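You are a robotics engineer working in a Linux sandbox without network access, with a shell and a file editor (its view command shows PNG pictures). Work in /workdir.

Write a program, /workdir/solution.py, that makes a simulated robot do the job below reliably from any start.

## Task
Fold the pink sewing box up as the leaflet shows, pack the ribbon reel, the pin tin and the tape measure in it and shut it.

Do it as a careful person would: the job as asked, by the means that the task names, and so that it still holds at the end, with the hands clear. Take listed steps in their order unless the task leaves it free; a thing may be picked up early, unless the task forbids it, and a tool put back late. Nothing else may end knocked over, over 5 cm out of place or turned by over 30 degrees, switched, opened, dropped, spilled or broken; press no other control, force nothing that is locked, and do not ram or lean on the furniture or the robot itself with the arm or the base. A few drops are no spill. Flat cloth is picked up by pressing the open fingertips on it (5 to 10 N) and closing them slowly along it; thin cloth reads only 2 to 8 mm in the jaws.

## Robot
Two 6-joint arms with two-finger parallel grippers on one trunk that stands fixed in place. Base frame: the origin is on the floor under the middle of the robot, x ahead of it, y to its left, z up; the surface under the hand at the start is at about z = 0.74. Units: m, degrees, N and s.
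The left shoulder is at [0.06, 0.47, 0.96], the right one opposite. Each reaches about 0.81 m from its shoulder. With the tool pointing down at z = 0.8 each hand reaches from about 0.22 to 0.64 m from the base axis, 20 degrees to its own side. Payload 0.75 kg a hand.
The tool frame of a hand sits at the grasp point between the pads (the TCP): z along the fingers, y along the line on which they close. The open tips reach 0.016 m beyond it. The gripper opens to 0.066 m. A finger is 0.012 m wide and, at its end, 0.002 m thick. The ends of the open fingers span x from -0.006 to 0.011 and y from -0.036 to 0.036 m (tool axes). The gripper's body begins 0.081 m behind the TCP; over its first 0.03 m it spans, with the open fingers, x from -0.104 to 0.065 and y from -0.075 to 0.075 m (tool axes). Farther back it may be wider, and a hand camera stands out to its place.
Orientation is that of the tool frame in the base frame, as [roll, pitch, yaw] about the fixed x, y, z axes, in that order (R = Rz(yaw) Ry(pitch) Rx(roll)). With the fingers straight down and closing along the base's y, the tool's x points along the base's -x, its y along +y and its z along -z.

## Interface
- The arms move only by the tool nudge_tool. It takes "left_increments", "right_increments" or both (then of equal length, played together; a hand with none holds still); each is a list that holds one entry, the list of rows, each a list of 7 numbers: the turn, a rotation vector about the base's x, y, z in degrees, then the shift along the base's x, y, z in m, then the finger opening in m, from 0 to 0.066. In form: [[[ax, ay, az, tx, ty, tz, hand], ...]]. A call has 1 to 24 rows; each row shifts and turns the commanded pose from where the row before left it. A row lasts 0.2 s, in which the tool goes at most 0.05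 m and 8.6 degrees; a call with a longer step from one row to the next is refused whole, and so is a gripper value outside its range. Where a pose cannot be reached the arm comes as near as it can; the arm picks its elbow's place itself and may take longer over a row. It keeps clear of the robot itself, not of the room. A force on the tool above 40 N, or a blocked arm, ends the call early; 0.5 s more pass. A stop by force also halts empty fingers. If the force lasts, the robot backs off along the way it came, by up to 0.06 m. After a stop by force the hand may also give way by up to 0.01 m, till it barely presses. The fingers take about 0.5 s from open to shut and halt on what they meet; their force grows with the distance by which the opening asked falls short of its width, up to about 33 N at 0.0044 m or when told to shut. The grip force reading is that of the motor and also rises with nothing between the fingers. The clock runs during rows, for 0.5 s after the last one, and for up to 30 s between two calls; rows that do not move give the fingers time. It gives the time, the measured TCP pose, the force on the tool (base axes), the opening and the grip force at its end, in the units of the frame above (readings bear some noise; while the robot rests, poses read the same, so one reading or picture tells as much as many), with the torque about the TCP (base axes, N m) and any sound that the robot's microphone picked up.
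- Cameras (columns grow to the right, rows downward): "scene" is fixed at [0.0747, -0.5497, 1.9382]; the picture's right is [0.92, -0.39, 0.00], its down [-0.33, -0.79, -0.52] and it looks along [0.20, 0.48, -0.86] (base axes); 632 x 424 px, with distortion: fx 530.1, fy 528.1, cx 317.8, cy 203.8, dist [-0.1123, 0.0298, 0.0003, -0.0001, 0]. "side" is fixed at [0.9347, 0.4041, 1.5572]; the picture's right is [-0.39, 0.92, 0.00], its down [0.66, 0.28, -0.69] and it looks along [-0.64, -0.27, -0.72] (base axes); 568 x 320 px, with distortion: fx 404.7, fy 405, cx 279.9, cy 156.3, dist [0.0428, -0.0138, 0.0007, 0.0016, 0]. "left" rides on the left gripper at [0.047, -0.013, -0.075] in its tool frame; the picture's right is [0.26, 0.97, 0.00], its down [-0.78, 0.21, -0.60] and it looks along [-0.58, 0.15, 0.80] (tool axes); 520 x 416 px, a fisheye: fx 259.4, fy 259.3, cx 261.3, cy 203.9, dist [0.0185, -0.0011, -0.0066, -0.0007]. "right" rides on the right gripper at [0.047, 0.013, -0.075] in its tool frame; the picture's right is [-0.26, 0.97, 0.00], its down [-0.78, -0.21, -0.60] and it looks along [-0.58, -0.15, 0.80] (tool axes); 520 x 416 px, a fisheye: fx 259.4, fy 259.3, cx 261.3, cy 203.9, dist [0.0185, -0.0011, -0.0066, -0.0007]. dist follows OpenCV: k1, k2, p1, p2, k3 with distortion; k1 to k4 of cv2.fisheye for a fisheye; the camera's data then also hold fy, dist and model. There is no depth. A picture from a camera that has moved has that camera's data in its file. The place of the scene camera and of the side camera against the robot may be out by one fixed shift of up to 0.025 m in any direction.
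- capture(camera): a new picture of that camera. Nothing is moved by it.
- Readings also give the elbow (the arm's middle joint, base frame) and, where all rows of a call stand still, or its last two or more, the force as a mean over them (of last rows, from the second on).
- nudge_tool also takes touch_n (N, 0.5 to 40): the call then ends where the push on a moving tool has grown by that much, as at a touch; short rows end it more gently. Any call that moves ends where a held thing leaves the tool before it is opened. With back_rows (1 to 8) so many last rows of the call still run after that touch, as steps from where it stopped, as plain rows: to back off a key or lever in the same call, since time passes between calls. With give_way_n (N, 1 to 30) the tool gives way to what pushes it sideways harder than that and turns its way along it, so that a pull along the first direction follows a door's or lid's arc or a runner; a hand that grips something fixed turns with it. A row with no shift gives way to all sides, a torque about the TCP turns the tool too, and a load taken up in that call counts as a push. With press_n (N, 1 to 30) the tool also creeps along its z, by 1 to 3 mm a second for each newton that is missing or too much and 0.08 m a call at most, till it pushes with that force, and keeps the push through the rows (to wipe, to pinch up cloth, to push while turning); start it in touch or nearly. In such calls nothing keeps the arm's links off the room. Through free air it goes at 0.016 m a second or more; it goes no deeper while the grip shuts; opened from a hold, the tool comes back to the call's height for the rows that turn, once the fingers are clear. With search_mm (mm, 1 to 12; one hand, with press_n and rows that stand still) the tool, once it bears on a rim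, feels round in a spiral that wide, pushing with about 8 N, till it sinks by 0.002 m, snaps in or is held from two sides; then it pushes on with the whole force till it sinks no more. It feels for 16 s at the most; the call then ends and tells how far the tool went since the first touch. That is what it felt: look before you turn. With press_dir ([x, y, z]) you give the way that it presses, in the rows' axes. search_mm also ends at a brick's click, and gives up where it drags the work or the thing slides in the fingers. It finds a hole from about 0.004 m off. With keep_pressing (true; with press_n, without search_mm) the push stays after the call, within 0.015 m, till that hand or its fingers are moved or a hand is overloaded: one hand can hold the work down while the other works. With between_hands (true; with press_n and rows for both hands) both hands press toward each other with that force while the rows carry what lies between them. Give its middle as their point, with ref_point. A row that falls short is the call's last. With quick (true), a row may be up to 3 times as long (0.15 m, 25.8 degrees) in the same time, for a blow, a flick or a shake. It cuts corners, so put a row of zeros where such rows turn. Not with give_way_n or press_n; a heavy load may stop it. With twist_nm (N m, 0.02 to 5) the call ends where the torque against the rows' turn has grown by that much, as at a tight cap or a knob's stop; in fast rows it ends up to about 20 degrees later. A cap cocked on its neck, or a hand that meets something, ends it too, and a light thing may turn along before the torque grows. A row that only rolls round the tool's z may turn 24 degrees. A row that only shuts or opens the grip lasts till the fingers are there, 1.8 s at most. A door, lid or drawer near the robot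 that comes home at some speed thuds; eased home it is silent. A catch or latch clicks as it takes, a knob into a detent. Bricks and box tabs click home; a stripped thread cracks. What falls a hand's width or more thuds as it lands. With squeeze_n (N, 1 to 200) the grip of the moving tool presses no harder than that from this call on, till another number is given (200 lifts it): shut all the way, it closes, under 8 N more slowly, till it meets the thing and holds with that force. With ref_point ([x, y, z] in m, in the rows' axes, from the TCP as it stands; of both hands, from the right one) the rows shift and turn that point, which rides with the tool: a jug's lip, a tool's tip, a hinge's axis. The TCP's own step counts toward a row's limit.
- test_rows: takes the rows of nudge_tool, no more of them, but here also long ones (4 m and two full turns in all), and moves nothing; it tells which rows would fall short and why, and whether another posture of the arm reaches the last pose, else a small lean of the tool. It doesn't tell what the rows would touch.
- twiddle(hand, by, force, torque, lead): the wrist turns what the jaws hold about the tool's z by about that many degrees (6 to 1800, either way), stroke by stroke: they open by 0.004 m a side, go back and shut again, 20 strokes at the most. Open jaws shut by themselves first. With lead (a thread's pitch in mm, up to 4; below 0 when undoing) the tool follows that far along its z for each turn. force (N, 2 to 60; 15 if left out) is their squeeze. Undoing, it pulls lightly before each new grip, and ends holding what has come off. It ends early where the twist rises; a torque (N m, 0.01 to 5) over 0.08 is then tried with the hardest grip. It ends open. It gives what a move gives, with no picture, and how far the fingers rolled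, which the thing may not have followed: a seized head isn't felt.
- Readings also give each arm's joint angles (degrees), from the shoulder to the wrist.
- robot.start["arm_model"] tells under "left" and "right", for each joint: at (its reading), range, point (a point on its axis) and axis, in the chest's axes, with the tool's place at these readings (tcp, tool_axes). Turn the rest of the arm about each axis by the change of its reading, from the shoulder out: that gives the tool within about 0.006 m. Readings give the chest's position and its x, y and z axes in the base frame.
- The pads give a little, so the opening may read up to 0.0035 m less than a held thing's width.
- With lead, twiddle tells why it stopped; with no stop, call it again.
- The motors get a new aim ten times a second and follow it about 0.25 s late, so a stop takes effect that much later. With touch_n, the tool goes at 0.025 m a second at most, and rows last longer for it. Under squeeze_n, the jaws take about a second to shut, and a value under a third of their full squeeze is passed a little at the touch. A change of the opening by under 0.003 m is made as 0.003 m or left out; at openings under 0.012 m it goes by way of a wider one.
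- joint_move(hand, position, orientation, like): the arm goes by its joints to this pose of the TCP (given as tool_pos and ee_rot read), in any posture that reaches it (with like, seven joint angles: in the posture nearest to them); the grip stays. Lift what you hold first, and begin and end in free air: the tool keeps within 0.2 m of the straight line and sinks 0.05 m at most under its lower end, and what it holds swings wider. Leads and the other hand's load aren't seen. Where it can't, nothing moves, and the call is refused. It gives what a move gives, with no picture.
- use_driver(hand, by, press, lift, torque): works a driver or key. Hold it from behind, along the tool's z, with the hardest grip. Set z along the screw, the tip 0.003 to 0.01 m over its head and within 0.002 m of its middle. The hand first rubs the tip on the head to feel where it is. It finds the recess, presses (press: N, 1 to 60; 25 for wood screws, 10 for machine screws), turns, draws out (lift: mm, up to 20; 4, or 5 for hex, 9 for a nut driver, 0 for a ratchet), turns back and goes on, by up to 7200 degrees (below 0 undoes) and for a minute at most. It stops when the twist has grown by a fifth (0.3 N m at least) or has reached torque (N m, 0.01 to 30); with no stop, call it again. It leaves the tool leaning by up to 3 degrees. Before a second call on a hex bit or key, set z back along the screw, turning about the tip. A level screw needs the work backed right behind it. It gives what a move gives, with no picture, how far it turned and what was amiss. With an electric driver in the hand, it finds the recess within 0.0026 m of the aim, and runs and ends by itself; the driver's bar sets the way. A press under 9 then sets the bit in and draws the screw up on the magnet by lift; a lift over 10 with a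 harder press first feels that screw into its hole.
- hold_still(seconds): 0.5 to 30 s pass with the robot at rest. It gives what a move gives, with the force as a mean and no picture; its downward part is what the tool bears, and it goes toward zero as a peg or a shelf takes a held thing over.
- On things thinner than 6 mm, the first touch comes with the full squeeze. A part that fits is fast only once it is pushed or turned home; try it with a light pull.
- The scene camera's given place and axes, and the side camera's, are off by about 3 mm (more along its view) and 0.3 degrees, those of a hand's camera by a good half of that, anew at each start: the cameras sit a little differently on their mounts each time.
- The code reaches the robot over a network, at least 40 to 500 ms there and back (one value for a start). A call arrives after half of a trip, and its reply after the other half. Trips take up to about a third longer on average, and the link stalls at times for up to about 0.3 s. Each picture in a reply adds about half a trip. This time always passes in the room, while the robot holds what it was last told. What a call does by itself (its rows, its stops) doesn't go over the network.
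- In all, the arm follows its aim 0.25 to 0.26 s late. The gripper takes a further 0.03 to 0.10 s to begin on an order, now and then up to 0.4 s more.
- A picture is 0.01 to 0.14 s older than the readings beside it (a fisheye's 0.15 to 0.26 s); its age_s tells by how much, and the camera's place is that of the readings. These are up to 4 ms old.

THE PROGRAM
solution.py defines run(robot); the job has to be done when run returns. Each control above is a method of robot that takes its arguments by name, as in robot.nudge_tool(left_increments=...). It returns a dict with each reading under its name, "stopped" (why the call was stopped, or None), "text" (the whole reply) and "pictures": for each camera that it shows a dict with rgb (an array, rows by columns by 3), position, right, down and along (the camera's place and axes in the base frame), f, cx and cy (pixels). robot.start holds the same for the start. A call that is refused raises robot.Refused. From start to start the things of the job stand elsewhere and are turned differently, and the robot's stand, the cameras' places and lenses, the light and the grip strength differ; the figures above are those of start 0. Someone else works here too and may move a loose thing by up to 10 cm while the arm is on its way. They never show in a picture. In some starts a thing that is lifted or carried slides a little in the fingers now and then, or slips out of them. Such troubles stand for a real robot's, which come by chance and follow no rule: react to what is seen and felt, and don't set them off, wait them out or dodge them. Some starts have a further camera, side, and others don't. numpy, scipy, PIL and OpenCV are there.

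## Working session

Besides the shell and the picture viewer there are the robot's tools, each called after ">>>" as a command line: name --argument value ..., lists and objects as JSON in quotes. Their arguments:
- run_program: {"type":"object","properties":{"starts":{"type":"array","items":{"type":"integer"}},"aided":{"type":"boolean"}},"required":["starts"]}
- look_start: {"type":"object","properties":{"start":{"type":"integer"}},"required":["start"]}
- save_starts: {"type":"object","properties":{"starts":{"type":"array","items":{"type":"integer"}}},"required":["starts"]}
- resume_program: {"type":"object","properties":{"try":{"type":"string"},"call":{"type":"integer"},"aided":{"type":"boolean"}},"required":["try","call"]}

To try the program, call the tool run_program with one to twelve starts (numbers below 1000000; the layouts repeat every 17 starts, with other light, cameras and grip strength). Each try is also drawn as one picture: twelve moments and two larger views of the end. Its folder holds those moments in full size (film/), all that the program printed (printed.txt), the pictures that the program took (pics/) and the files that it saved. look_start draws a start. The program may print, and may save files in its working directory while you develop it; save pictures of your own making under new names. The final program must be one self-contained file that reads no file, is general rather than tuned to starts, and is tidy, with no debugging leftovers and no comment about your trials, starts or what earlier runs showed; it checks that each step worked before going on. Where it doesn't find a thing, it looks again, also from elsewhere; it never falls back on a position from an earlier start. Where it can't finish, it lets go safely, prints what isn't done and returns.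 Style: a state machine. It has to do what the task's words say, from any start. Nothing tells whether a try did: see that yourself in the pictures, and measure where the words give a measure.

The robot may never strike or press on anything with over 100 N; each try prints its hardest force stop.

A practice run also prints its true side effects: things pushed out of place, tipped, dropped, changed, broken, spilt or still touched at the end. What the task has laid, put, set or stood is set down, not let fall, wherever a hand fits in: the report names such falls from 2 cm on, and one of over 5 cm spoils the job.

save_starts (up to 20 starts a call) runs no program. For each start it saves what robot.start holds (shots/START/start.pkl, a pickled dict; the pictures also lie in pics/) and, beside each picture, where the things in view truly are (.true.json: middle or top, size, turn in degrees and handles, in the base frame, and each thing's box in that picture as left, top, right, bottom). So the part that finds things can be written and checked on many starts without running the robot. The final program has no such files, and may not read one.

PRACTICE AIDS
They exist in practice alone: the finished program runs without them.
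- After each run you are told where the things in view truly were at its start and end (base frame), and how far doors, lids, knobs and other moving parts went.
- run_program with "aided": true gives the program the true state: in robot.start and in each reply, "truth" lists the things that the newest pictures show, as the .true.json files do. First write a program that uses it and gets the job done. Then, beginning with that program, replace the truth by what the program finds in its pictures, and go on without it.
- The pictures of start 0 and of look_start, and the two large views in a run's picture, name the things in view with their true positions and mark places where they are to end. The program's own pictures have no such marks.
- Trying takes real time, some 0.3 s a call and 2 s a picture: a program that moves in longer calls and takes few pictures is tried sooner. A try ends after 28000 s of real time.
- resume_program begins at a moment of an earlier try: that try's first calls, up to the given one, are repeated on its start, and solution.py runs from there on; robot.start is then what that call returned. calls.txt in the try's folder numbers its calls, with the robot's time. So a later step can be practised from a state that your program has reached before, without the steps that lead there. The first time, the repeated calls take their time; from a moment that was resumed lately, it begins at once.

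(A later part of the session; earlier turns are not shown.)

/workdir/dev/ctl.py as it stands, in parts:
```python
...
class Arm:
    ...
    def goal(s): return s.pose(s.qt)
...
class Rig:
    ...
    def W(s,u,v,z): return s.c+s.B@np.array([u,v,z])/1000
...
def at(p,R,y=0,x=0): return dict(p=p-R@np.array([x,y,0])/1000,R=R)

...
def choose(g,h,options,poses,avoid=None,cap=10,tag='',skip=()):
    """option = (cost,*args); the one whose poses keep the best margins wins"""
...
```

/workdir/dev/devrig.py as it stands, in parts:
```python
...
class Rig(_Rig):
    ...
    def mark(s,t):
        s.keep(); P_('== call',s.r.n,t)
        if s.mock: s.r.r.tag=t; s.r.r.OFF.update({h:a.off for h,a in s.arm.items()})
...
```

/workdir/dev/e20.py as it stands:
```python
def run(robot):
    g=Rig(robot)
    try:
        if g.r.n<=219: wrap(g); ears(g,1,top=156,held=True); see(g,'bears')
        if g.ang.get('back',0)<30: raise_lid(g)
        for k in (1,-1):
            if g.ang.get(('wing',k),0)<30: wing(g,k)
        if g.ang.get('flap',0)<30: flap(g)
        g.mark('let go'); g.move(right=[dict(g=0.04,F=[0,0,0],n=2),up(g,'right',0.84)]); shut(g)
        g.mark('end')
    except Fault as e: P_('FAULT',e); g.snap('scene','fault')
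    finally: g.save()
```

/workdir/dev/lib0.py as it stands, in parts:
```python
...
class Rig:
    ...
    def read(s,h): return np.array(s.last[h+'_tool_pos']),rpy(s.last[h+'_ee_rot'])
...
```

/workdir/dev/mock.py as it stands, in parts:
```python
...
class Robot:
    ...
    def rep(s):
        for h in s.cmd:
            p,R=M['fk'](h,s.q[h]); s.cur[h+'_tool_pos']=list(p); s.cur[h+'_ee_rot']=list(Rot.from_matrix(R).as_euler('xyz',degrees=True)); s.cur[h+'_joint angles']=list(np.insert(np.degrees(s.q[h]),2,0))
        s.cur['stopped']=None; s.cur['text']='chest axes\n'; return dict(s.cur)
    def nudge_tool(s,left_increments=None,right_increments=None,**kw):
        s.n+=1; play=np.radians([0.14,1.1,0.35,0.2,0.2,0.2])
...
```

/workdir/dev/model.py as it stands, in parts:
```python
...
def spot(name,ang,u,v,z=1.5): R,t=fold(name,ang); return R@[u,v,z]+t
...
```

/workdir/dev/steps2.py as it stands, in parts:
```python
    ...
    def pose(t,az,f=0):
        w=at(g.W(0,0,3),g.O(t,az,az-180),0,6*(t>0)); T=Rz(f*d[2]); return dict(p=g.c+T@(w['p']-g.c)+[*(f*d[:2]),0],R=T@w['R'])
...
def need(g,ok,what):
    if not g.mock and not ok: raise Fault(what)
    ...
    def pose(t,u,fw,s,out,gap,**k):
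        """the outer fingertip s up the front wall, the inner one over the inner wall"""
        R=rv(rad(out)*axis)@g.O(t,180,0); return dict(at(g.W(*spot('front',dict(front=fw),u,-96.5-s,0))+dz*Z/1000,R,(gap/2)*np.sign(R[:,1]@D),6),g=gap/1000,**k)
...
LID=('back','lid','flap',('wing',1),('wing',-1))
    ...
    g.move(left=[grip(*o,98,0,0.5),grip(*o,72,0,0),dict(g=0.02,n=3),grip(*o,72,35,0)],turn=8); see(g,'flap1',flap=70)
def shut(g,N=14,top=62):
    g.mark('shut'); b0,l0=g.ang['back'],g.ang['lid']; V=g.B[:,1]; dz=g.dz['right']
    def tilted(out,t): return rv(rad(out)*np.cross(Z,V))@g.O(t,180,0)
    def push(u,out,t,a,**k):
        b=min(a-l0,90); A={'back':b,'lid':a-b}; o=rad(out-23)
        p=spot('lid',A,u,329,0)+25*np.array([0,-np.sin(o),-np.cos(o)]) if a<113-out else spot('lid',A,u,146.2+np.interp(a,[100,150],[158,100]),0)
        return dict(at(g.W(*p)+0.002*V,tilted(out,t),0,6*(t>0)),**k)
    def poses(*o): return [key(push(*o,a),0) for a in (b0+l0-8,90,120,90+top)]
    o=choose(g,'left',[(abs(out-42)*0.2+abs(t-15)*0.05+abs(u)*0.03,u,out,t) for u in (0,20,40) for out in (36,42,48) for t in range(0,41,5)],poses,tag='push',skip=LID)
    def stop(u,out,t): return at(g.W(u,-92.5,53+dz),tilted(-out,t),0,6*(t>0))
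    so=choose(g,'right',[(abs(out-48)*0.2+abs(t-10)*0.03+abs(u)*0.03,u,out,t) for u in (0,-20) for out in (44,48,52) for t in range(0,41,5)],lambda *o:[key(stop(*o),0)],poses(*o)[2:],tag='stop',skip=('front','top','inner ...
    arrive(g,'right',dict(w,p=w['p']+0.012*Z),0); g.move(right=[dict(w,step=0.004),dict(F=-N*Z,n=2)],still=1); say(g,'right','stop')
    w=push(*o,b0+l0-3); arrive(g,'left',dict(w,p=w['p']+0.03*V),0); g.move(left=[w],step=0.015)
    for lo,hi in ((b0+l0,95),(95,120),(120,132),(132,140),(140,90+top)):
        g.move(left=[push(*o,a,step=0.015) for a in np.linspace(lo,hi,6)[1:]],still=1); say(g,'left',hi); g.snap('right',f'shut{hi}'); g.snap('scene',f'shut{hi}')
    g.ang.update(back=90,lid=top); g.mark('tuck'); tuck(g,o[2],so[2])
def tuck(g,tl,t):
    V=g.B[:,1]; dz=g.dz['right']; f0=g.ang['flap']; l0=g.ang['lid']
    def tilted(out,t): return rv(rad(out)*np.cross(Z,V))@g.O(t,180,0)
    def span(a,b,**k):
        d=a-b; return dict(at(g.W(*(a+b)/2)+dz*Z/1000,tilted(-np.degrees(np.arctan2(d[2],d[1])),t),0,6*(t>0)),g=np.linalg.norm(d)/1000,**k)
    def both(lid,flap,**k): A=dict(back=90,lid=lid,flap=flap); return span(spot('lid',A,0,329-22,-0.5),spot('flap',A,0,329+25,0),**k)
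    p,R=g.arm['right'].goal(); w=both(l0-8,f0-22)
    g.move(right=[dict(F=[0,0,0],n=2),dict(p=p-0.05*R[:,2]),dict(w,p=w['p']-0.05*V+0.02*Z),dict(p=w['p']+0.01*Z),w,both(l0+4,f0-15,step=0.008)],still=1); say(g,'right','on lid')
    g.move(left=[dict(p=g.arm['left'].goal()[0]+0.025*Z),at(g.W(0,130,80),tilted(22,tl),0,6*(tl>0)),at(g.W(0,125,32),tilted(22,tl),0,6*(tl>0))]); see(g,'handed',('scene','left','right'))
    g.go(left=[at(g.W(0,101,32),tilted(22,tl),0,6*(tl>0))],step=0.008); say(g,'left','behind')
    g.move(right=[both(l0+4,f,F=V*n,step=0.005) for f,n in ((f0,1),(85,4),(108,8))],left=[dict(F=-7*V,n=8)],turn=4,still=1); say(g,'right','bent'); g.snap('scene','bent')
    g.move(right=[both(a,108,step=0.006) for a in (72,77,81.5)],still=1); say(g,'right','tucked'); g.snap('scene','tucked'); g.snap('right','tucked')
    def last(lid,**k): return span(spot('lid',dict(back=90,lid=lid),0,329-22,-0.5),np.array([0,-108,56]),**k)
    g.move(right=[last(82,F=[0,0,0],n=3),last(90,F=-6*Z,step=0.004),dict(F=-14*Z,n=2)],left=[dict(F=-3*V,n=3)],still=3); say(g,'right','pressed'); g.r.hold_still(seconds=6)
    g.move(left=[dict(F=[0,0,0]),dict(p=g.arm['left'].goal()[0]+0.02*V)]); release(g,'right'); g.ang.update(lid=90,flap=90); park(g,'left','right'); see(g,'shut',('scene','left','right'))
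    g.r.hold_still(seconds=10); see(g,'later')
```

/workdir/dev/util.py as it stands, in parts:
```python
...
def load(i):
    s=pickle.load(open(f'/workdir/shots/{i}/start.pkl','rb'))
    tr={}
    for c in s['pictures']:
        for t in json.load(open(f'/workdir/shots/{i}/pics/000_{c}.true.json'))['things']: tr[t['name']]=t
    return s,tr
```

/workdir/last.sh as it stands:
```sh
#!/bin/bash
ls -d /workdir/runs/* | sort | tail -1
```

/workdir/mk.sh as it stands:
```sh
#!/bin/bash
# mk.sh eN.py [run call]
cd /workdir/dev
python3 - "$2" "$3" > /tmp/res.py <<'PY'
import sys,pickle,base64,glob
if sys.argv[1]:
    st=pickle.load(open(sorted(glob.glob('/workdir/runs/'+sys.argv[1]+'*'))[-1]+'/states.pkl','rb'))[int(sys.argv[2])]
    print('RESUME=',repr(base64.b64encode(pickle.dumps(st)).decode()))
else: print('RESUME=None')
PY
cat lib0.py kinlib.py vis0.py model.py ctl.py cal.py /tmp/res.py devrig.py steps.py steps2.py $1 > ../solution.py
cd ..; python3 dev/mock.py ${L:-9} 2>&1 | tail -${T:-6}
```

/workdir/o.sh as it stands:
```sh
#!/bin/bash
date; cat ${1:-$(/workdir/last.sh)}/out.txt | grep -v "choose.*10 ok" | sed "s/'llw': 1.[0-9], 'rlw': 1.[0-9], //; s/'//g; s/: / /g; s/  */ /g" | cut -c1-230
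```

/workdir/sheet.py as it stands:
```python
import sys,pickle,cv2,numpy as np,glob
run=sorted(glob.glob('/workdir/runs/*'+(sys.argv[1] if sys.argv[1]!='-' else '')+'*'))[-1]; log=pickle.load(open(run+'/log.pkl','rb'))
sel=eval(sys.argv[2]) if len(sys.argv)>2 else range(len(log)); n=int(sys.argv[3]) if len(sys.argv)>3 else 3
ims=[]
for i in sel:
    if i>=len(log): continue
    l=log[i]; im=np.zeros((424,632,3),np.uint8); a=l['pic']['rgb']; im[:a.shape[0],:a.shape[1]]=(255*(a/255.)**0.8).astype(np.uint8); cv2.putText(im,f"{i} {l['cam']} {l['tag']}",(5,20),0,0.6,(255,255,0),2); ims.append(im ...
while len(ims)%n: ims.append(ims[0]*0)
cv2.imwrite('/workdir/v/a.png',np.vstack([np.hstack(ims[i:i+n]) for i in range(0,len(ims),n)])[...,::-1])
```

```bash
cd /workdir; ./o.sh runs/035_start15 | sed -E 's/(ls|rs|lfe|rfe) (8[89]|90)\.[0-9], //g' | tail -40; python3 - <<'E'
import pickle
log=pickle.load(open('/workdir/runs/035_start15/log.pkl','rb'))
print([(i,l['cam'],l['tag']) for i,l in enumerate(log)])
for t in log[-1]['truth']: print(t)
E
```

```text
 off {fw 89.7, wt 81.7, lbe 93.7, iw 98.8, rbe 86.9} [0.395, 0.069, 0.741] 9.0 0
 see bears {fw 89.7, wt 81.7, lbe 93.7, iw 98.8, rbe 86.9} [0.395, 0.069, 0.741] 9.0 0
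== call 258 raise
tilted [ 1.4 -99.5 21.2] err [-1.2 -1.3 0.6] 0.0085 29.1 [ 9. 12. -2.] {fw 89.6, wt 81.7, lbe 93.7, iw 98.8, bw -2.3, rbe 86.9} [0.395, 0.067, 0.752] 8.0 6
under [-24.3 23.4] dz 0 F [ 0. 2. -8.] {fw 89.6, wt 81.7, lbe 93.7, iw 98.8, bw 15.9, rbe 86.9} [0.397, 0.065, 0.752] 8.0 6
30 [-50.8 124. ] dz 0 F [ 0. 1. -8.] {fw 90.5, wt 81.8, lbe 93.7, iw 98.7, bw 18.8, ld 14.1, llw 1.3, lf 1.9, rlw 1.3, rbe 86.9} [0.397, 0.065, 0.742] 8.0 0
106 [-363.1 248.3] dz 0 F [-6. 12. -3.] {fw 90.2, wt 81.8, lbe 93.7, iw 98.7, bw 90.5, ld 23.2, llw 1.3, lf 1.9, rlw 1.3, rbe 86.9} [0.397, 0.065, 0.742] 8.0 0
off [-94.2 180.1] dz 0 F [ 3. -3. 4.] {fw 90.1, wt 81.9, lbe 93.7, iw 98.7, bw 38.7, ld 8.3, llw 1.3, lf 1.5, rlw 1.3, rbe 86.9} [0.397, 0.065, 0.741] 8.0 0
 see raised2 {fw 90.1, wt 81.9, lbe 93.7, iw 98.7, bw 38.7, ld 8.3, llw 1.3, lf 1.5, rlw 1.3, rbe 87.0} [0.397, 0.065, 0.741] 8.0 0
== call 271 wing 1
pinched [114.5 236.7 142.7] err [ 1.5 -0.8 0.6] 0.002 29.8 [ 6. -1. -0.] {fw 90.1, wt 81.9, lbe 93.7, iw 98.7, bw 39.4, ld 8.2, llw 1.3, lf 1.4, rbe 87.0} [0.397, 0.066, 0.741] 8.0 0
twisted [ 76.6 220.2 159.5] err [2. 0.7 0.7] 0.002 30.3 [11. -1. -1.] {fw 90.1, wt 81.9, lbe 93.7, iw 98.7, bw 40.2, ld 7.6, llw 1.3, lf 1.4, rlw 114.3, rbe 87.0} [0.396, 0.066, 0.741] 8.0 0
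 see wing1 {fw 90.0, wt 81.9, lbe 93.7, iw 98.7, bw 38.6, ld 8.3, llw 1.3, lf 1.4, rlw 62.5, rbe 87.0} [0.396, 0.066, 0.741] 8.0 0
vee1 [ 84.1 235.2 142.2] err [2.1 0.7 1.5] 0.0472 0.0 [15. -0. -3.] {fw 90.1, wt 81.9, lbe 93.7, iw 98.7, bw 46.7, ld 8.8, llw 1.3, lf 1.4, rlw 66.2, rbe 87.0} [0.391, 0.067, 0.741] 11.0 0
vee2 [ 64.5 228.4 147.8] err [2.5 0.1 1.2] 0.023 0.1 [14. -1. -3.] {fw 90.1, wt 81.9, lbe 93.7, iw 98.6, bw 46.2, ld 9.0, llw 1.3, lf 1.4, rlw 62.7, rbe 86.9} [0.385, 0.067, 0.741] 14.0 0
flat [ 61.6 232.2 142.6] err [-0.4 -0.1 -0.1] 0.0118 0.0 [2. 0. 4.] {fw 90.1, wt 81.9, lbe 93.7, iw 98.6, bw 44.8, ld 9.0, llw 1.3, lf 1.3, rlw 62.6, rbe 86.9} [0.385, 0.067, 0.741] 14.0 0
 see wing2 {fw 90.0, wt 81.9, lbe 93.6, iw 98.6, bw 36.6, ld 7.8, llw 1.3, lf 1.3, rlw 62.5, rbe 86.9} [0.386, 0.068, 0.741] 13.0 0
== call 290 wing -1
pinched [-114.2 243.2 135.8] err [-1.2 -0.3 -0.1] 0.002 29.9 [ 4. -7. 0.] {fw 90.1, wt 81.9, lbe 93.6, iw 98.6, bw 36.1, ld 7.9, lf 1.3, rlw 62.5, rbe 86.9} [0.387, 0.068, 0.742] 12.0 0
twisted [-74.1 225.9 152.9] err [ 0.5 -0.5 -0.4] 0.002 30.0 [-5. 1. -2.] {fw 90.1, wt 81.9, lbe 93.6, iw 98.6, bw 32.4, ld 10.1, llw 111.8, lf 1.3, rlw 62.5, rbe 86.9} [0.386, 0.068, 0.742] 13
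 see wing1 {fw 90.1, wt 81.9, lbe 93.6, iw 98.6, bw 34.6, ld 7.9, llw 60.5, lf 1.3, rlw 62.5, rbe 86.9} [0.387, 0.068, 0.741] 12.0 0
vee1 [-83.8 245.2 128.1] err [-1.8 0.6 -1.9] 0.0468 0.1 [-6. 1. -1.] {fw 90.4, wt 81.9, lbe 93.6, iw 98.6, bw 5.8, ld 15.3, llw 47.3, lf 1.3, rlw 62.5, rbe 86.9} [0.389, 0.066, 0.741] 13.0 0
vee2 [-63.5 239.6 135.4] err [-1.5 0.7 -0.8] 0.0254 0.0 [-8. 1. 1.] {fw 90.4, wt 81.9, lbe 93.6, iw 98.6, bw 5.8, ld 15.3, llw 47.3, lf 1.3, rlw 62.5, rbe 86.9} [0.389, 0.066, 0.741] 13.0 0
flat [-63.1 242.8 131.6] err [-1.1 0.2 -0.6] 0.0123 0.1 [-0. -3. 6.] {fw 90.3, wt 81.9, lbe 93.6, iw 98.6, bw 5.8, ld 15.3, llw 47.3, lf 1.3, rlw 62.5, rbe 86.9} [0.389, 0.066, 0.741] 12.0 0
 see wing2 {fw 90.3, wt 81.9, lbe 93.6, iw 98.6, bw 5.8, ld 15.3, llw 47.3, lf 1.3, rlw 62.5, rbe 86.9} [0.389, 0.066, 0.741] 12.0 0
== call 313 flap
pinched [ -0.8 338.8 80.1] err [-0.8 -0.9 -1.4] 0.002 30.3 [4. 3. 0.] {fw 90.3, wt 81.9, lbe 93.6, iw 98.6, bw 5.9, ld 14.6, llw 47.3, lf 1.1, rlw 62.5, rbe 86.9} [0.39, 0.066, 0.741] 12.0 0
twisted [ 1.1 258.5 153.5] err [ 1.1 -0.7 0.4] 0.002 29.7 [-5. 9. 1.] {fw 90.1, wt 82.0, lbe 93.6, iw 98.6, bw 19.0, ld 22.4, llw 47.3, lf 108.0, rlw 62.5, rbe 86.9} [0.391, 0.067, 0.741] 11.0
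 see flap1 {fw 90.2, wt 82.0, lbe 93.6, iw 98.6, bw 1.2, ld 16.6, llw 47.3, lf 58.5, rlw 62.4, rbe 86.9} [0.39, 0.067, 0.741] 12.0 0
 choose vee left [-1] 3 table
vee1 [ -0.3 312.3 57.1] err [-0.3 0.1 -0.2] 0.0478 0.0 [4. 3. 2.] {fw 90.2, wt 82.0, lbe 93.6, iw 98.6, bw 7.1, ld 18.7, llw 47.4, lf 58.5, rlw 62.4, rbe 86.9} [0.39, 0.067, 0.741] 11.0 0
vee2 [ -0.6 289.4 58.9] err [-0.6 0.8 0.2] 0.0248 0.1 [4. 1. 3.] {fw 90.2, wt 82.0, lbe 93.6, iw 98.6, bw 10.5, ld 17.2, llw 47.4, lf 58.5, rlw 62.4, rbe 86.9} [0.391, 0.067, 0.741] 11.0 0
flat [ -1.7 290.7 50.2] err [-1.7 -0.5 -0.5] 0.006 0.0 [-5. -2. 7.] {fw 90.2, wt 82.0, lbe 93.6, iw 98.6, bw 10.5, ld 17.2, llw 47.4, lf 58.5, rlw 62.4, rbe 86.9} [0.391, 0.067, 0.741] 11.0 0
 see flap2 {fw 90.2, wt 82.0, lbe 93.6, iw 98.6, bw 9.4, ld 16.8, llw 47.4, lf 58.4, rlw 62.4, rbe 86.9} [0.391, 0.067, 0.741] 11.0 0
== call 333 let go
== call 334 shut
stop [ -0.2 -94.3 52.2] err [-0.2 0.2 -1.2] 0.0 22.7 [11. 5. 18.] {fw 89.5, wt 81.4, lbe 93.6, iw 97.6, bw 9.4, ld 16.8, llw 47.4, lf 58.4, rlw 62.4, rbe 86.9} [0.391, 0.067, 0.741] 11.0 0
 TEXT [stopped in row 22 (left hand) the force on the tool passed its limit at 89 N (the readings are from after the stop); the commanded pose is now the measured one]
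 STOP stopped in row 22 (left hand) the force on the tool passed its limit at 89 N (the readings are from after the stop); the commanded pose is now the measured one
FAULT stopped in row 22 (left hand) the force on the tool passed its limit at 89 N (the readings are from after the stop); the commanded pose is now the measured one
[(0, 'scene', 'wrapped'), (1, 'left', 'wrapped'), (2, 'scene', 'held'), (3, 'left', 'held'), (4, 'right', 'held'), (5, 'scene', 'bears'), (6, 'scene', 'tilted'), (7, 'scene', 'raised'), (8, 'scene', 'raised2'), (9, 'left', 'raised2'), (10, 'scene', 'twisted'), (11, 'scene', 'wing1'), (12, 'scene', 'flat'), (13, 'scene', 'wing2'), (14, 'scene', 'twisted'), (15, 'scene', 'wing1'), (16, 'scene', 'flat'), (17, 'scene', 'wing2'), (18, 'scene', 'twisted'), (19, 'scene', 'flap1'), (20, 'scene', 'flat'), (21, 'scene', 'flap2'), (22, 'left', 'flap2'), (23, 'scene', 'fault')]
{'name': 'pink sewing box', 'centre': [0.392, 0.066, 0.742], 'size': [0.183, 0.193, 0.003], 'yaw': 10.0, 'tilt': 0, 'foot_top_z': [0.74, 0.743]}
{'name': 'ribbon reel', 'centre': [0.492, -0.251, 0.753], 'size': [0.052, 0.052, 0.019], 'yaw': -86.0, 'tilt': 0, 'foot_top_z': [0.744, 0.763]}
{'name': 'pink sewing box inside', 'top': [0.392, 0.068, 0.743], 'size': [0.156, 0.156], 'yaw': 10.0}
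{'name': 'pin tin', 'centre': [0.409, -0.272, 0.753], 'size': [0.068, 0.044, 0.018], 'yaw': -72.0, 'tilt': 0, 'foot_top_z': [0.744, 0.762]}
{'name': 'tape measure', 'centre': [0.328, -0.295, 0.753], 'size': [0.055, 0.05, 0.018], 'yaw': -66.0, 'tilt': 0, 'foot_top_z': [0.744, 0.762]}
{'name': 'pink sewing box wall top', 'centre': [0.409, -0.025, 0.791], 'moves': 'turns', 'axis': [-0.98, -0.18, 0.0], 'pivot': [0.409, -0.029, 0.791], 'now': 81.6, 'shut_open': [90.0, 0.0]}
{'name': 'pink sewing box lid flap', 'centre': [0.33, 0.402, 0.757], 'handles': [[0.329, 0.41, 0.767]], 'moves': 'turns', 'axis': [0.98, 0.18, 0.0], 'pivot': [0.332, 0.39, 0.741], 'now': 51.0, 'shut_open': [90.0, 0.0]}
{'name': 'pink sewing box front wall', 'centre': [0.409, -0.029, 0.766], 'moves': 'turns', 'axis': [-0.98, -0.18, 0.0], 'pivot': [0.409, -0.029, 0.741], 'now': 89.7, 'shut_open': [90.0, 0.0]}
{'name': 'pink sewing box inner wall', 'centre': [0.408, -0.022, 0.767], 'handles': [[0.408, -0.021, 0.751]], 'moves': 'turns', 'axis': [-0.98, -0.18, 0.0], 'pivot': [0.408, -0.022, 0.792], 'now': 97.5, 'shut_open': [90.0, 0.0]}
{'name': 'pink sewing box right front ear', 'centre': [0.47, -0.014, 0.766], 'handles': [[0.448, -0.018, 0.762]], 'moves': 'turns', 'axis': [-0.01, 0.0, -1.0], 'pivot': [0.499, -0.009, 0.767], 'now': 89.6, 'shut_open': [90.0, 0.0]}
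{'name': 'pink sewing box left front ear', 'centre': [0.347, -0.037, 0.767], 'handles': [[0.37, -0.033, 0.757]], 'moves': 'turns', 'axis': [-0.02, 0.0, 1.0], 'pivot': [0.318, -0.042, 0.767], 'now': 89.6, 'shut_open': [90.0, 0.0]}
{'name': 'pink sewing box lid', 'centre': [0.349, 0.3, 0.741], 'moves': 'turns', 'axis': [0.98, 0.18, 0.0], 'pivot': [0.366, 0.21, 0.741], 'now': 0.0, 'shut_open': [90.0, 0.0]}
{'name': 'pink sewing box right lid wing', 'centre': [0.443, 0.32, 0.759], 'handles': [[0.447, 0.332, 0.771]], 'moves': 'turns', 'axis': [0.18, -0.98, 0.0], 'pivot': [0.434, 0.316, 0.741], 'now': 62.4, 'shut_open': [90.0, 0.0]}
{'name': 'pink sewing box right side', 'centre': [0.482, 0.083, 0.766], 'moves': 'turns', 'axis': [0.18, -0.98, 0.0], 'pivot': [0.482, 0.083, 0.742], 'now': 89.7, 'shut_open': [90.0, 0.0]}
{'name': 'pink sewing box left side', 'centre': [0.301, 0.05, 0.766], 'moves': 'turns', 'axis': [-0.18, 0.98, 0.0], 'pivot': [0.302, 0.05, 0.742], 'now': 88.9, 'shut_open': [90.0, 0.0]}
{'name': 'pink sewing box left lid wing', 'centre': [0.25, 0.285, 0.756], 'handles': [[0.239, 0.294, 0.766]], 'moves': 'turns', 'axis': [-0.18, 0.98, 0.0], 'pivot': [0.263, 0.284, 0.741], 'now': 47.4, 'shut_open': [90.0, 0.0]}
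```

View /workdir/start0/pics/000_scene.png

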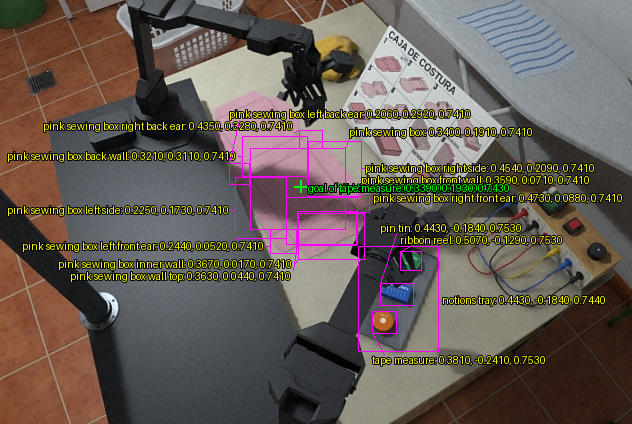

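```bash
cd /workdir; python3 - <<'E'
s=open('dev/steps2.py').read()
s=s.replace("def shut(g,N=14,top=62):","def shut(g,N=14,top=66):")
s=s.replace("""    p,R=g.arm['right'].goal(); w=both(l0-8,f0-22)
""","""    def poses(k):
        nonlocal t; t=k; return [(w['p']+0.01*Z,w['R'],w['g']) for w in (both(l0-5,f0-18),both(81.5,108))]
    t,=choose(g,'right',[(k*0.05,k) for k in range(0,46,5)],poses,[(*g.arm['left'].pose(),0)],tag='tuck',skip=LID)
    p,R=g.arm['right'].goal(); w=both(l0-5,f0-18)
""")
s=s.replace("for a in (72,77,81.5)","for a in (74,78,81.5)")
s=s.replace("g.mark('shut'); b0,l0=g.ang['back'],g.ang['lid']; V=g.B[:,1]; dz=g.dz['right']","g.mark('shut'); b0,l0=g.ang['back'],g.ang['lid']; V=g.B[:,1]; dz=g.dz['right']; need(g,b0+l0>25,'lid low')")
open('dev/steps2.py','w').write(s)
E
L=15 T=40 ./mk.sh e20.py 035 271; cut -c1-120 /tmp/mock/out.txt | tail -50
```

```text
[(-5, 'hand', 'tuck')]
start 15 calls 35 time 680.3
  choose wing left [36  1] 10 ok
   TEXT ['']
   TEXT ['']
   TEXT ['']
pinched [-114.   237.5  142.1] err [0. 0. 0.] 0.0 0.1 [ 0. -2. -6.]     {'ls': 88.9, 'lfe': 89.7, 'fw': 90.1, 'wt': 81.9
   TEXT ['']
   TEXT ['']
130 [-68.  221.8 156.7] err [ 0. -0.  0.] 0.0 0.1 [ 0. -2. -6.]     {'ls': 88.9, 'lfe': 89.7, 'fw': 90.1, 'wt': 81.9, 'l
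   TEXT ['']
140 [-64.6 224.3 154.4] err [ 0.  0. -0.] 0.0 0.1 [ 0. -2. -6.]     {'ls': 88.9, 'lfe': 89.7, 'fw': 90.1, 'wt': 81.9, 'l
   TEXT ['']
146 [-62.8 226.  152.8] err [-0.  0. -0.] 0.0 0.1 [ 0. -2. -6.]     {'ls': 88.9, 'lfe': 89.7, 'fw': 90.1, 'wt': 81.9, 'l
   TEXT ['']
152 [-61.3 227.8 151.1] err [ 0. -0.  0.] 0.0 0.1 [ 0. -2. -6.]     {'ls': 88.9, 'lfe': 89.7, 'fw': 90.1, 'wt': 81.9, 'l
held [-61.3 227.8 151.1] err [ 0. -0.  0.] 0.0 0.1 [ 0. -2. -6.]     {'ls': 88.9, 'lfe': 89.7, 'fw': 90.1, 'wt': 81.9, '
   TEXT ['']
== call 295 flap
  choose flap left [ 0 -1 22] 10 ok
   TEXT ['']
   TEXT ['']
   TEXT ['']
pinched [ -0.  277.  184.5] err [-0. -0.  0.] 0.0 0.1 [ 0. -2. -6.]     {'ls': 88.9, 'lfe': 89.7, 'fw': 90.1, 'wt': 81.9
   TEXT ['']
   TEXT ['']
twisted [  0.  272.7 130.9] err [ 0. -0. -0.] 0.0 0.1 [ 0. -2. -6.]     {'ls': 88.9, 'lfe': 89.7, 'fw': 90.1, 'wt': 81.9
   TEXT ['']
== call 302 let go
   TEXT ['']
== call 303 shut
  choose push left [ 0 42 10] 10 ok
  choose stop right [ 0 48 10] 10 ok
   TEXT ['']
   TEXT ['']
stop [  5.9 -93.3  54.9] err [-0.  0.  0.] 0.0 29.5 [ -9. -10.  12.]     {'ls': 88.9, 'lfe': 89.7, 'fw': 90.1, 'wt': 81.
   TEXT ['']
   TEXT ['']
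   TEXT ['']
   TEXT ['']
95 [  5.9  89.8 209.4] err [ 0.  0. -0.] 0.0 0.1 [ 0. -2. -6.]     {'ls': 88.9, 'lfe': 89.7, 'fw': 90.1, 'wt': 81.9, 'lb
   TEXT ['']
120 [  5.9  33.1 169.5] err [ 0.  0. -0.] 0.0 0.1 [ 0. -2. -6.]     {'ls': 88.9, 'lfe': 89.7, 'fw': 90.1, 'wt': 81.9, 'l
   TEXT ['']
132 [  5.9  19.4 142.8] err [ 0. -0.  0.] 0.0 0.1 [ 0. -2. -6.]     {'ls': 88.9, 'lfe': 89.7, 'fw': 90.1, 'wt': 81.9, 'l
   TEXT ['']
140 [  5.9  14.7 124.9] err [0. 0. 0.] 0.0 0.1 [ 0. -2. -6.]     {'ls': 88.9, 'lfe': 89.7, 'fw': 90.1, 'wt': 81.9, 'lbe'
   TEXT ['']
156 [ 5.9  8.5 94. ] err [-0.  0. -0.] 0.0 0.1 [ 0. -2. -6.]     {'ls': 88.9, 'lfe': 89.7, 'fw': 90.1, 'wt': 81.9, 'lbe'
== call 323 tuck
  choose tuck right [10] -5 hand
FAULT no room for tuck
```

```bash
cd /workdir; python3 - <<'E'
s=open('dev/steps2.py').read()
s=s.replace("""    def poses(k):
        nonlocal t; t=k; return [(w['p']+0.01*Z,w['R'],w['g']) for w in (both(l0-5,f0-18),both(81.5,108))]
""","""    def wide(lid,**k): R=tilted(-16,t); return dict(at(g.W(*spot('lid',dict(back=90,lid=lid),0,329-20,-0.5))+dz*Z/1000,R,33*np.sign(R[:,1]@V),6*(t>0)),g=0.066,**k)
    def poses(k):
        nonlocal t; t=k; return [(w['p'],w['R'],w['g']) for w in (wide(l0-8),wide(l0+4))]
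""")
s=s.replace("w=both(l0-5,f0-18)\n","w=wide(l0-5)\n").replace("both(l0+4,f0-15,step=0.008)","wide(l0+4,step=0.008)")
open('dev/steps2.py','w').write(s)
s=open('dev/mock.py').read()
s=s.replace("s.cur['text']='chest axes\\n'","s.cur['text']='chest axes'")
open('dev/mock.py','w').write(s)
E
L=15 T=40 ./mk.sh e20.py 035 271; cut -c1-100 /tmp/mock/out.txt | tail -12
```

```text
[]
start 15 calls 44 time 705.0
120 [  5.9  33.1 169.5] err [ 0.  0. -0.] 0.0 0.1 [ 0. -2. -6.]     {'ls': 88.9, 'lfe': 89.7, 'fw': 
132 [  5.9  19.4 142.8] err [ 0. -0.  0.] 0.0 0.1 [ 0. -2. -6.]     {'ls': 88.9, 'lfe': 89.7, 'fw': 
140 [  5.9  14.7 124.9] err [0. 0. 0.] 0.0 0.1 [ 0. -2. -6.]     {'ls': 88.9, 'lfe': 89.7, 'fw': 90.
156 [ 5.9  8.5 94. ] err [-0.  0. -0.] 0.0 0.1 [ 0. -2. -6.]     {'ls': 88.9, 'lfe': 89.7, 'fw': 90.
== call 323 tuck
  choose tuck right [0] 10 ok
on lid [ -0.  -87.5 100.9] err [0. 0. 0.] 0.066 29.5 [ -9. -10.  12.]     {'ls': 88.9, 'lfe': 89.7, 
behind [  5.9 101.4  33. ] err [ 0.  0. -0.] 0.0 0.1 [ 0. -2. -6.]     {'ls': 88.9, 'lfe': 89.7, 'fw
bent [  0.  -65.8  99.6] err [ 0. -0.  0.] 0.030578763707167816 29.5 [ -9. -10.  12.]     {'ls': 88.
tucked [  0.  -71.9  66.3] err [0. 0. 0.] 0.03057876370716784 29.5 [ -9. -10.  12.]     {'ls': 88.9,
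pressed [  0.  -86.2  55.8] err [-0. -0. -0.] 0.043789610639967995 29.5 [ -9. -10.  12.]     {'ls': 
== call 337 end
```

>>> resume_program --try "035_start15" --call 271 --aided true

```text
start 15: the program ran to its end; ended at 630 s after 23 calls; force stops 0; side effects: sewing box front is still touched; sewing box inner is still touched; picture: runs/036_start15/film.png
truly, at the start (base frame, m): pink sewing box middle [0.404, 0.082, 0.741], turned -2.0 degrees; ribbon reel middle [0.492, -0.251, 0.753], turned -86.0 degrees; pink sewing box inside top [0.404, 0.084, 0.743], turned -2.0 degrees; pin tin middle [0.409, -0.272, 0.753], turned -72.0 degrees; tape measure middle [0.328, -0.295, 0.753], turned -66.0 degrees; pink sewing box left side middle [0.287, 0.086, 0.741], turned to 0.0 degrees (shut 90.0, open 0.0); notions tray middle [0.409, -0.272, 0.744], turned -76.0 degrees; pink sewing box left front ear middle [0.283, -0.037, 0.741], turned to -0.0 degrees (shut 90.0, open 0.0); pink sewing box front wall middle [0.399, -0.039, 0.741], turned to -0.0 degrees (shut 90.0, open 0.0); pink sewing box wall top middle [0.399, -0.067, 0.741], turned to -0.0 degrees (shut 90.0, open 0.0); pink sewing box left back ear middle [0.292, 0.206, 0.741], turned to 0.0 degrees (shut 90.0, open 0.0); pink sewing box inner wall middle [0.398, -0.095, 0.741], turned to 0.0 degrees (shut 90.0, open 0.0); pink sewing box back wall middle [0.408, 0.203, 0.741], turned to -0.0 degrees (shut 90.0, open 0.0); pink sewing box right side middle [0.52, 0.078, 0.741], turned to 0.0 degrees (shut 90.0, open 0.0); pink sewing box right front ear middle [0.515, -0.044, 0.741], turned to -0.0 degrees (shut 90.0, open 0.0); black test lead middle [0.717, -0.45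, 0.758]
truly, at the end (base frame, m): pink sewing box middle [0.396, 0.066, 0.741], turned 8.0 degrees; ribbon reel middle [0.492, -0.251, 0.753], turned -86.0 degrees; pink sewing box inside top [0.396, 0.068, 0.743], turned 8.0 degrees; pin tin middle [0.409, -0.272, 0.753], turned -72.0 degrees; tape measure middle [0.328, -0.295, 0.753], turned -66.0 degrees; pink sewing box inner wall middle [0.409, -0.023, 0.767], turned to 98.7 degrees (shut 90.0, open 0.0); pink sewing box front wall middle [0.41, -0.029, 0.766], turned to 90.2 degrees (shut 90.0, open 0.0); pink sewing box wall top middle [0.41, -0.026, 0.791], turned to 81.9 degrees (shut 90.0, open 0.0); pink sewing box left front ear middle [0.348, -0.035, 0.767], turned to 89.7 degrees (shut 90.0, open 0.0); pink sewing box right front ear middle [0.471, -0.017, 0.766], turned to 89.7 degrees (shut 90.0, open 0.0); pink sewing box left lid wing middle [0.261, 0.251, 0.839], turned to 1.3 degrees (shut 90.0, open 0.0); pink sewing box left side middle [0.305, 0.053, 0.766], turned to 88.9 degrees (shut 90.0, open 0.0); pink sewing box right side middle [0.487, 0.08, 0.766], turned to 89.7 degrees (shut 90.0, open 0.0); pink sewing box lid flap middle [0.355, 0.344, 0.913], turned to -7.6 degrees (shut 90.0, open 0.0); pink sewing box lid middle [0.367, 0.264, 0.836], turned to 8.1 degrees (shut 90.0, open 0.0); pink sewing box left back ear middle [0.319, 0.147, 0.766], turned to 93.7 degrees (shut 90.0, open 0.0)
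truly, parts that move: pink sewing box left side turns from 90 (shut) to 0 (open) degrees: 0 at the start, 0 to 90.1 on the way, 88.9 at the end; pink sewing box left front ear turns from 90 (shut) to 0 (open) degrees: -0 at the start, -0 to 90.9 on the way, 89.7 at the end; pink sewing box front wall turns from 90 (shut) to 0 (open) degrees: -0 at the start, -0 to 90.5 on the way, 90.2 at the end; pink sewing box wall top turns from 90 (shut) to 0 (open) degrees: -0 at the start, -0 to 97.2 on the way, 81.9 at the end; pink sewing box left back ear turns from 90 (shut) to 0 (open) degrees: 0 at the start, 0 to 157.7 on the way, 93.7 at the end; pink sewing box inner wall turns from 90 (shut) to 0 (open) degrees: 0 at the start, 0 to 109.6 on the way, 98.7 at the end; pink sewing box back wall turns from 90 (shut) to 0 (open) degrees: -0 at the start, -2.3 to 90.5 on the way, 90.5 at the end; pink sewing box right side turns from 90 (shut) to 0 (open) degrees: 0 at the start, 0 to 90.1 on the way, 89.7 at the end
```

```bash
cd /workdir; ./o.sh | sed -E 's/(ls|rs|lfe|rfe) (8[89]|90)\.[0-9], //g; s/fw [0-9.]*, wt [0-9.]*, lbe [0-9.]*, iw [0-9.]*, //'; python3 sheet.py - "range(6)" 3
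```

```text
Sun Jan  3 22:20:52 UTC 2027
== call 271 wing 1
pinched [114.9 237.3 143.3] err [ 0.9 -0.1 1.1] 0.002 30.4 [ 4. -2. 0.] {bw 38.7, ld 8.3, llw 1.3, lf 1.4, rbe 87.0} [0.397, 0.066, 0.741] 8.0 0
130 [ 70. 222.4 158.1] err [2. 0.7 1.4] 0.002 30.2 [11. -4. 0.] {bw 40.1, ld 7.6, llw 1.3, lf 1.4, rlw 129.4, rbe 87.0} [0.396, 0.066, 0.741] 8.0 0
140 [ 66.3 225.7 156. ] err [1.8 1.3 1.6] 0.002 30.2 [10. -4. -0.] {bw 40.1, ld 7.2, llw 1.3, lf -11.5, rlw 138.7, rbe 87.0} [0.396, 0.066, 0.741] 9.0 0
146 [ 64.5 228.7 153.4] err [1.7 2.7 0.6] 0.002 29.7 [12. -3. -2.] {bw 39.1, ld 6.8, llw 1.3, lf -22.7, rlw 144.0, rbe 87.0} [0.396, 0.066, 0.742] 9.0 0
152 [ 64.3 231.6 151. ] err [ 3. 3.8 -0. ] 0.0023 30.4 [11. -2. -1.] {bw 40.9, ld 4.2, llw 1.3, lf -25.0, rlw 146.9, rbe 87.0} [0.396, 0.066, 0.741] 9.0 0
held [ 64.3 231.6 151. ] err [ 3. 3.8 -0. ] 0.0023 30.4 [11. -2. -1.] {bw 41.7, ld 4.1, llw 1.3, lf -24.6, rlw 147.0, rbe 87.0} [0.396, 0.066, 0.741] 9.0 0
 see wing1 {bw 37.6, ld 8.1, llw 1.3, lf -7.6, rlw 87.4, rbe 87.0} [0.396, 0.066, 0.741] 8.0 0
== call 286 wing -1
pinched [-135.2 260.3 160.9] err [-21.2 19.8 21.9] 0.0 23.1 [-1. -3. 1.] {bw 37.6, ld 8.1, llw 1.3, lf -7.6, rlw 87.4, rbe 87.0} [0.396, 0.066, 0.741] 8.0 
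FAULT pinch
```

View /workdir/v/a.png

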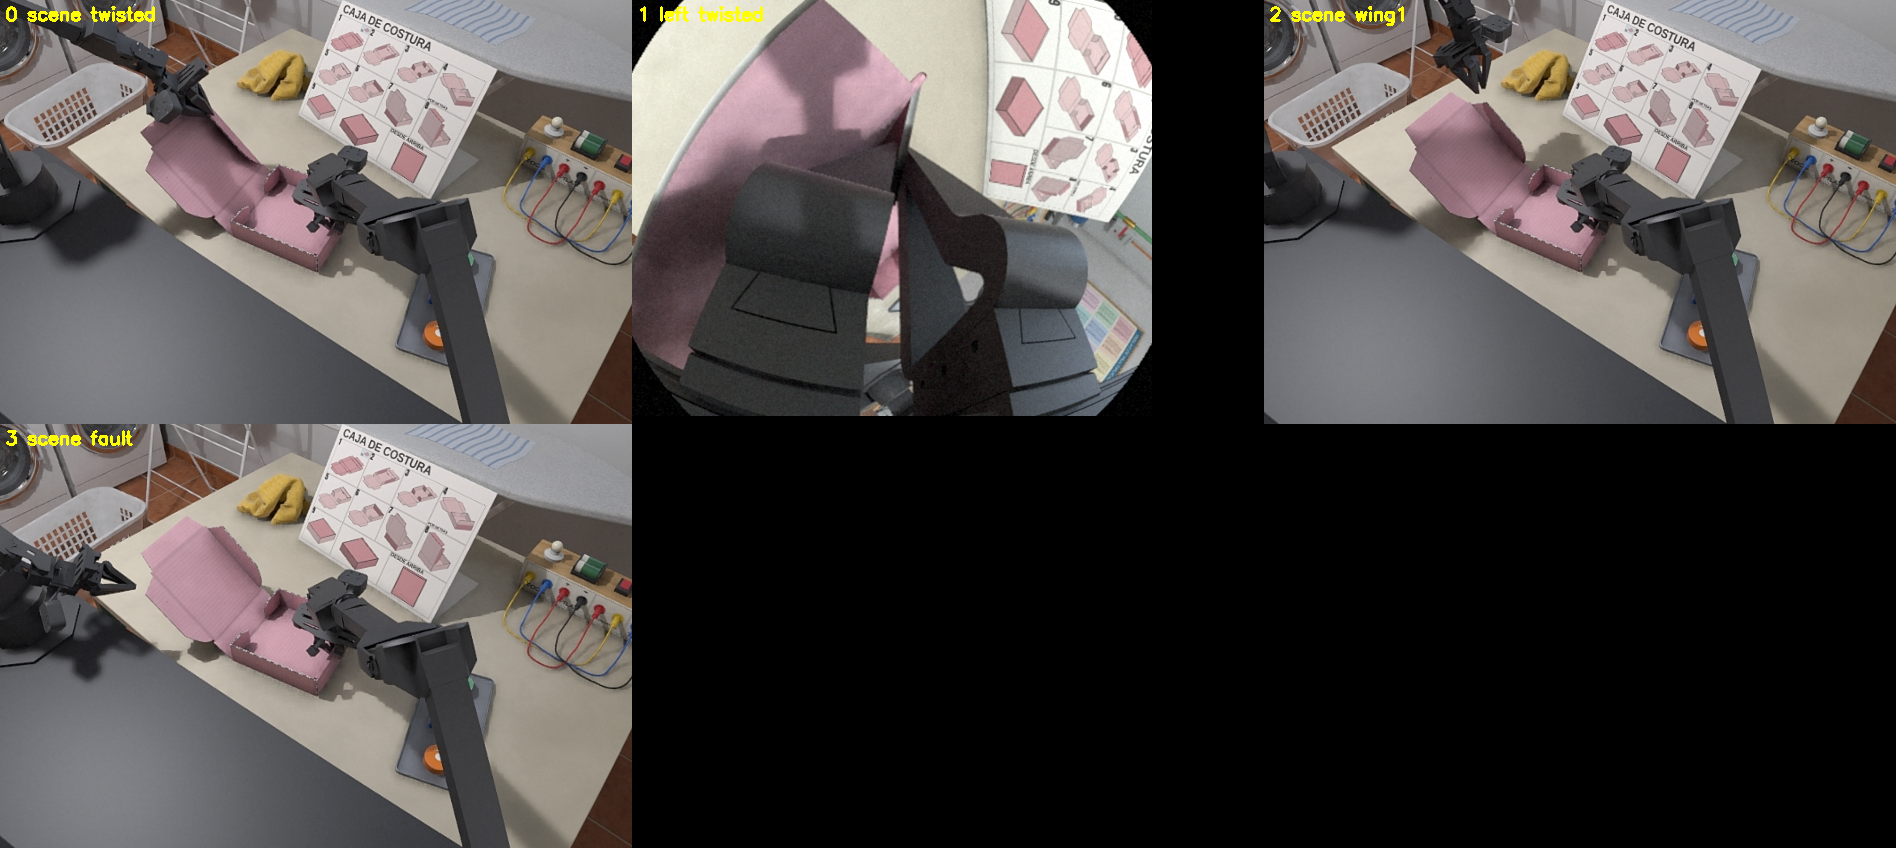

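```bash
cd /workdir; tail -12 runs/036_start15/calls.txt | cut -c1-400; python3 - <<'E'
import pickle,numpy as np
np.set_printoptions(precision=3,suppress=True,linewidth=200)
S=pickle.load(open('/workdir/runs/036_start15/states.pkl','rb'))
for n in sorted(S)[-9:]:
    s=S[n]; a=s['arm']['left']; print(n,s['last']['time_s'],np.degrees(a['q']).round(1),np.degrees(a['qt']).round(1),a['bp'],a['cmd'][0],s['last']['left_tool_pos'],s['last']['left_wrist_force'])
print(S[max(S)]['last']['text'])
E
```

```text
283 614.4 s hold_still
284 614.5 s capture
285 618.6 s nudge_tool
286 618.7 s capture
287 623.5 s nudge_tool
288 624.5 s nudge_tool
289 625.3 s nudge_tool
290 626.2 s nudge_tool
291 627.0 s nudge_tool
292 627.8 s nudge_tool
293 630.1 s nudge_tool
294 630.2 s capture
285 618.6 [ 15.9  12.2  96.1  15.   68.5 -65.3] [ 15.8  12.3  96.1  15.4  68.3 -65.5] [-0.001 -0.001 -0.011] [0.453 0.308 0.962] [0.4502, 0.3086, 0.953] [-1.2, -0.7, -6.9]
286 618.6 [ 15.9  12.2  96.1  15.   68.5 -65.3] [ 15.8  12.3  96.1  15.4  68.3 -65.5] [-0.001 -0.001 -0.011] [0.453 0.308 0.962] [0.4502, 0.3086, 0.953] [-1.2, -0.7, -6.9]
287 623.5 [ 69.  -43.5 173.  -88.4  27.6  -8. ] [ 68.2 -42.2 173.4 -91.5  27.2  -4.8] [-0.001 -0.001 -0.011] [0.219 0.314 0.897] [0.2192, 0.3138, 0.9129] [-3.1, -0.6, 4.7]
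288 624.5 [ 68.3 -43.5 173.1 -89.   27.   -7.9] [ 68.2 -42.2 173.4 -91.5  27.2  -4.8] [ 0.     0.    -0.014] [0.22  0.315 0.894] [0.2197, 0.3142, 0.9125] [-4.3, -1.9, 3.9]
289 625.3 [ 68.5 -43.4 173.1 -89.1  27.2  -7.8] [ 68.2 -42.2 173.4 -91.5  27.2  -4.8] [ 0.001  0.001 -0.017] [0.222 0.317 0.892] [0.2197, 0.3142, 0.9125] [-2.6, 0.3, 3.5]
290 626.2 [ 68.5 -43.4 173.1 -89.1  27.2  -7.8] [  58.6  -23.3  171.6 -136.1   28.4   36.5] [ 0.001  0.001 -0.017] [0.248 0.293 0.877] [0.2197, 0.3142, 0.9125] [-3.1, -1.0, 4.1]
291 627.0 [ 68.5 -43.4 173.1 -89.1  27.2  -7.8] [  58.6  -23.3  171.6 -136.1   28.4   36.5] [ 0.026 -0.018 -0.039] [0.273 0.274 0.854] [0.2197, 0.3142, 0.9125] [-3.3, -0.5, 3.5]
292 627.8 [ 68.5 -43.4 173.1 -89.1  27.2  -7.8] [  58.6  -23.3  171.6 -136.1   28.4   36.5] [ 0.051 -0.037 -0.062] [0.298 0.256 0.832] [0.2197, 0.3142, 0.9125] [-3.1, -0.3, 4.4]
293 630.1 [ 68.3 -43.1 173.2 -89.5  27.1  -7.3] [  58.6  -23.3  171.6 -136.1   28.4   36.5] [ 0.051 -0.037 -0.062] [0.298 0.256 0.832] [0.2198, 0.3146, 0.9113] [-0.8, -3.2, 1.3]
time_s: 630.1
left_tool_pos: [0.2198, 0.3146, 0.9113]
left_ee_rot: [128.6, -22.5, 38.6]
left_wrist_force: [-0.8, -3.2, 1.3]
left_mean force: [-0.98, -1.33, 2.71]
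left_moment: [0.05, -0.13, 0.14]
left_opening: 0.0
left_grip_force: 23.1
left_joint angles: [68.3, -43.0, 0.0, 173.2, -89.6, 27.2, -7.3]
left_elbow: [-0.0001, 0.6201, 1.2199]
right_tool_pos: [0.4034, -0.0188, 0.7779]
right_ee_rot: [177.0, 14.8, -173.5]
right_wrist_force: [-4.6, -8.0, 10.6]
right_mean force: [-5.71, -8.85, 10.79]
right_moment: [0.0, -0.03, 0.12]
right_opening: 0.0085
right_grip_force: 28.8
right_joint angles: [56.0, 48.0, 0.0, 71.1, -12.0, 49.5, 55.9]
right_elbow: [0.2069, -0.252, 1.1169]
left joints allow a turn about the tool's z of: [0.0, -180.0]
chest position: [-0.0003, -0.0001, 0.9602]
chest axes: [[1.0, 0.0, 0.0001], [0.0, 1.0, 0.0], [-0.0001, 0.0, 1.0]]
```

```bash
cd /workdir; python3 - <<'E'
import sys; sys.path.insert(0,'dev')
from util import load
s,tr=load(15)
for h in ('left','right'):
    m=s['arm_model'][h]
    print(h, m if not isinstance(m,dict) else {k:v for k,v in m.items()})
E
python3 - <<'E'
import pickle,numpy as np,glob
np.set_printoptions(precision=0,suppress=True,linewidth=200)
for h in ('left','right'):
    Q=[]
    for f in sorted(glob.glob('/workdir/runs/*/states.pkl')):
        S=pickle.load(open(f,'rb'))
        Q+=[np.degrees(s['arm'][h]['q']) for s in S.values()]
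    Q=np.array(Q); print(h,Q.min(0),Q.max(0)); print(np.unique(Q[Q[:,2]>152].round(-0),axis=0)[::3])
E
```

```text
left {'at': [61.81, 25.96, 0.0, 56.77, 0.02, 98.22, 61.77], 'range': [[-175.0, 175.0], [-104.0, 70.0], [0.0, 0.0], [2.0, 178.0], [-175.0, 175.0], [-105.0, 126.0], [-175.0, 175.0]], 'point': [[0.06, 0.47, -0.0481], [0.06, 0.47, 0.0], [0.06, 0.47, 0.0], [0.1473, 0.3071, 0.2437], [0.2411, 0.1322, 0.269], [0.2879, 0.0448, 0.2816], [0.2871, 0.0463, 0.1769]], 'axis': [[0.0, 0.0, -1.0], [0.8814, 0.4724, 0.0], [0.0, 0.0, 0.0], [0.8814, 0.4724, 0.0], [-0.4686, 0.8743, -0.1265], [0.8814, 0.4724, -0.0003], [0.0082, -0.0145, 0.9999]], 'slides': [False, False, False, False, False, False, False], 'tcp': [0.2864, 0.0477, 0.0819], 'tool_axes': [[-1.0, -0.0001, 0.0074], [0.0, 0.9999, 0.0145], [-0.0074, 0.0145, -0.9999]]}
right {'at': [11.01, 2.76, 0.0, 93.72, 0.04, 84.16, 10.95], 'range': [[-175.0, 175.0], [-104.0, 70.0], [0.0, 0.0], [2.0, 178.0], [-175.0, 175.0], [-105.0, 126.0], [-175.0, 175.0]], 'point': [[0.06, -0.47, -0.048], [0.06, -0.47, 0.0], [0.06, -0.47, 0.0], [0.1326, -0.4559, 0.2968], [0.3276, -0.4179, 0.2742], [0.4252, -0.399, 0.2629], [0.424, -0.3991, 0.1582]], 'axis': [[0.0, 0.0, 1.0], [-0.191, 0.9816, 0.0], [0.0, 0.0, 0.0], [-0.191, 0.9816, 0.0], [0.9753, 0.1897, -0.1129], [-0.1909, 0.9816, 0.0008], [-0.0111, -0.0014, -0.9999]], 'slides': [False, False, False, False, False, False, False], 'tcp': [0.423, -0.3992, 0.0632], 'tool_axes': [[-0.9999, -0.0002, 0.0103], [-0.0002, 1.0, -0.0014], [-0.0103, -0.0014, -0.9999]]}
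left [ -59.  -50.   44.  -99.    8. -146.] [ 69.  68. 173. 128. 126. 174.]
[[-59.  -7. 162.  55. 101. -48.]
 [-47.  14. 164.  68.  92. -85.]
 [-42. -10. 166.  72.  95. -44.]
 [-33.   2. 160.  81.  90. -52.]
 [-19.  14. 152.  96.  38. -89.]
 [ -6.  14. 152. 108.  35. -90.]
 [ 17. -16. 162. 100.  32. 129.]
 [ 21. -50. 168.  54.  35.   5.]
 [ 27. -36. 152.  35.  42.  89.]
 [ 32. -29. 169.  97.  22. -35.]
 [ 34. -29. 172. 114.  22. 129.]
 [ 68. -43. 173. -90.  27.  -7.]]
right [  11.   -6.   43. -113.   15. -151.] [ 70.  65. 119. 118.  84. 176.]
[]
```

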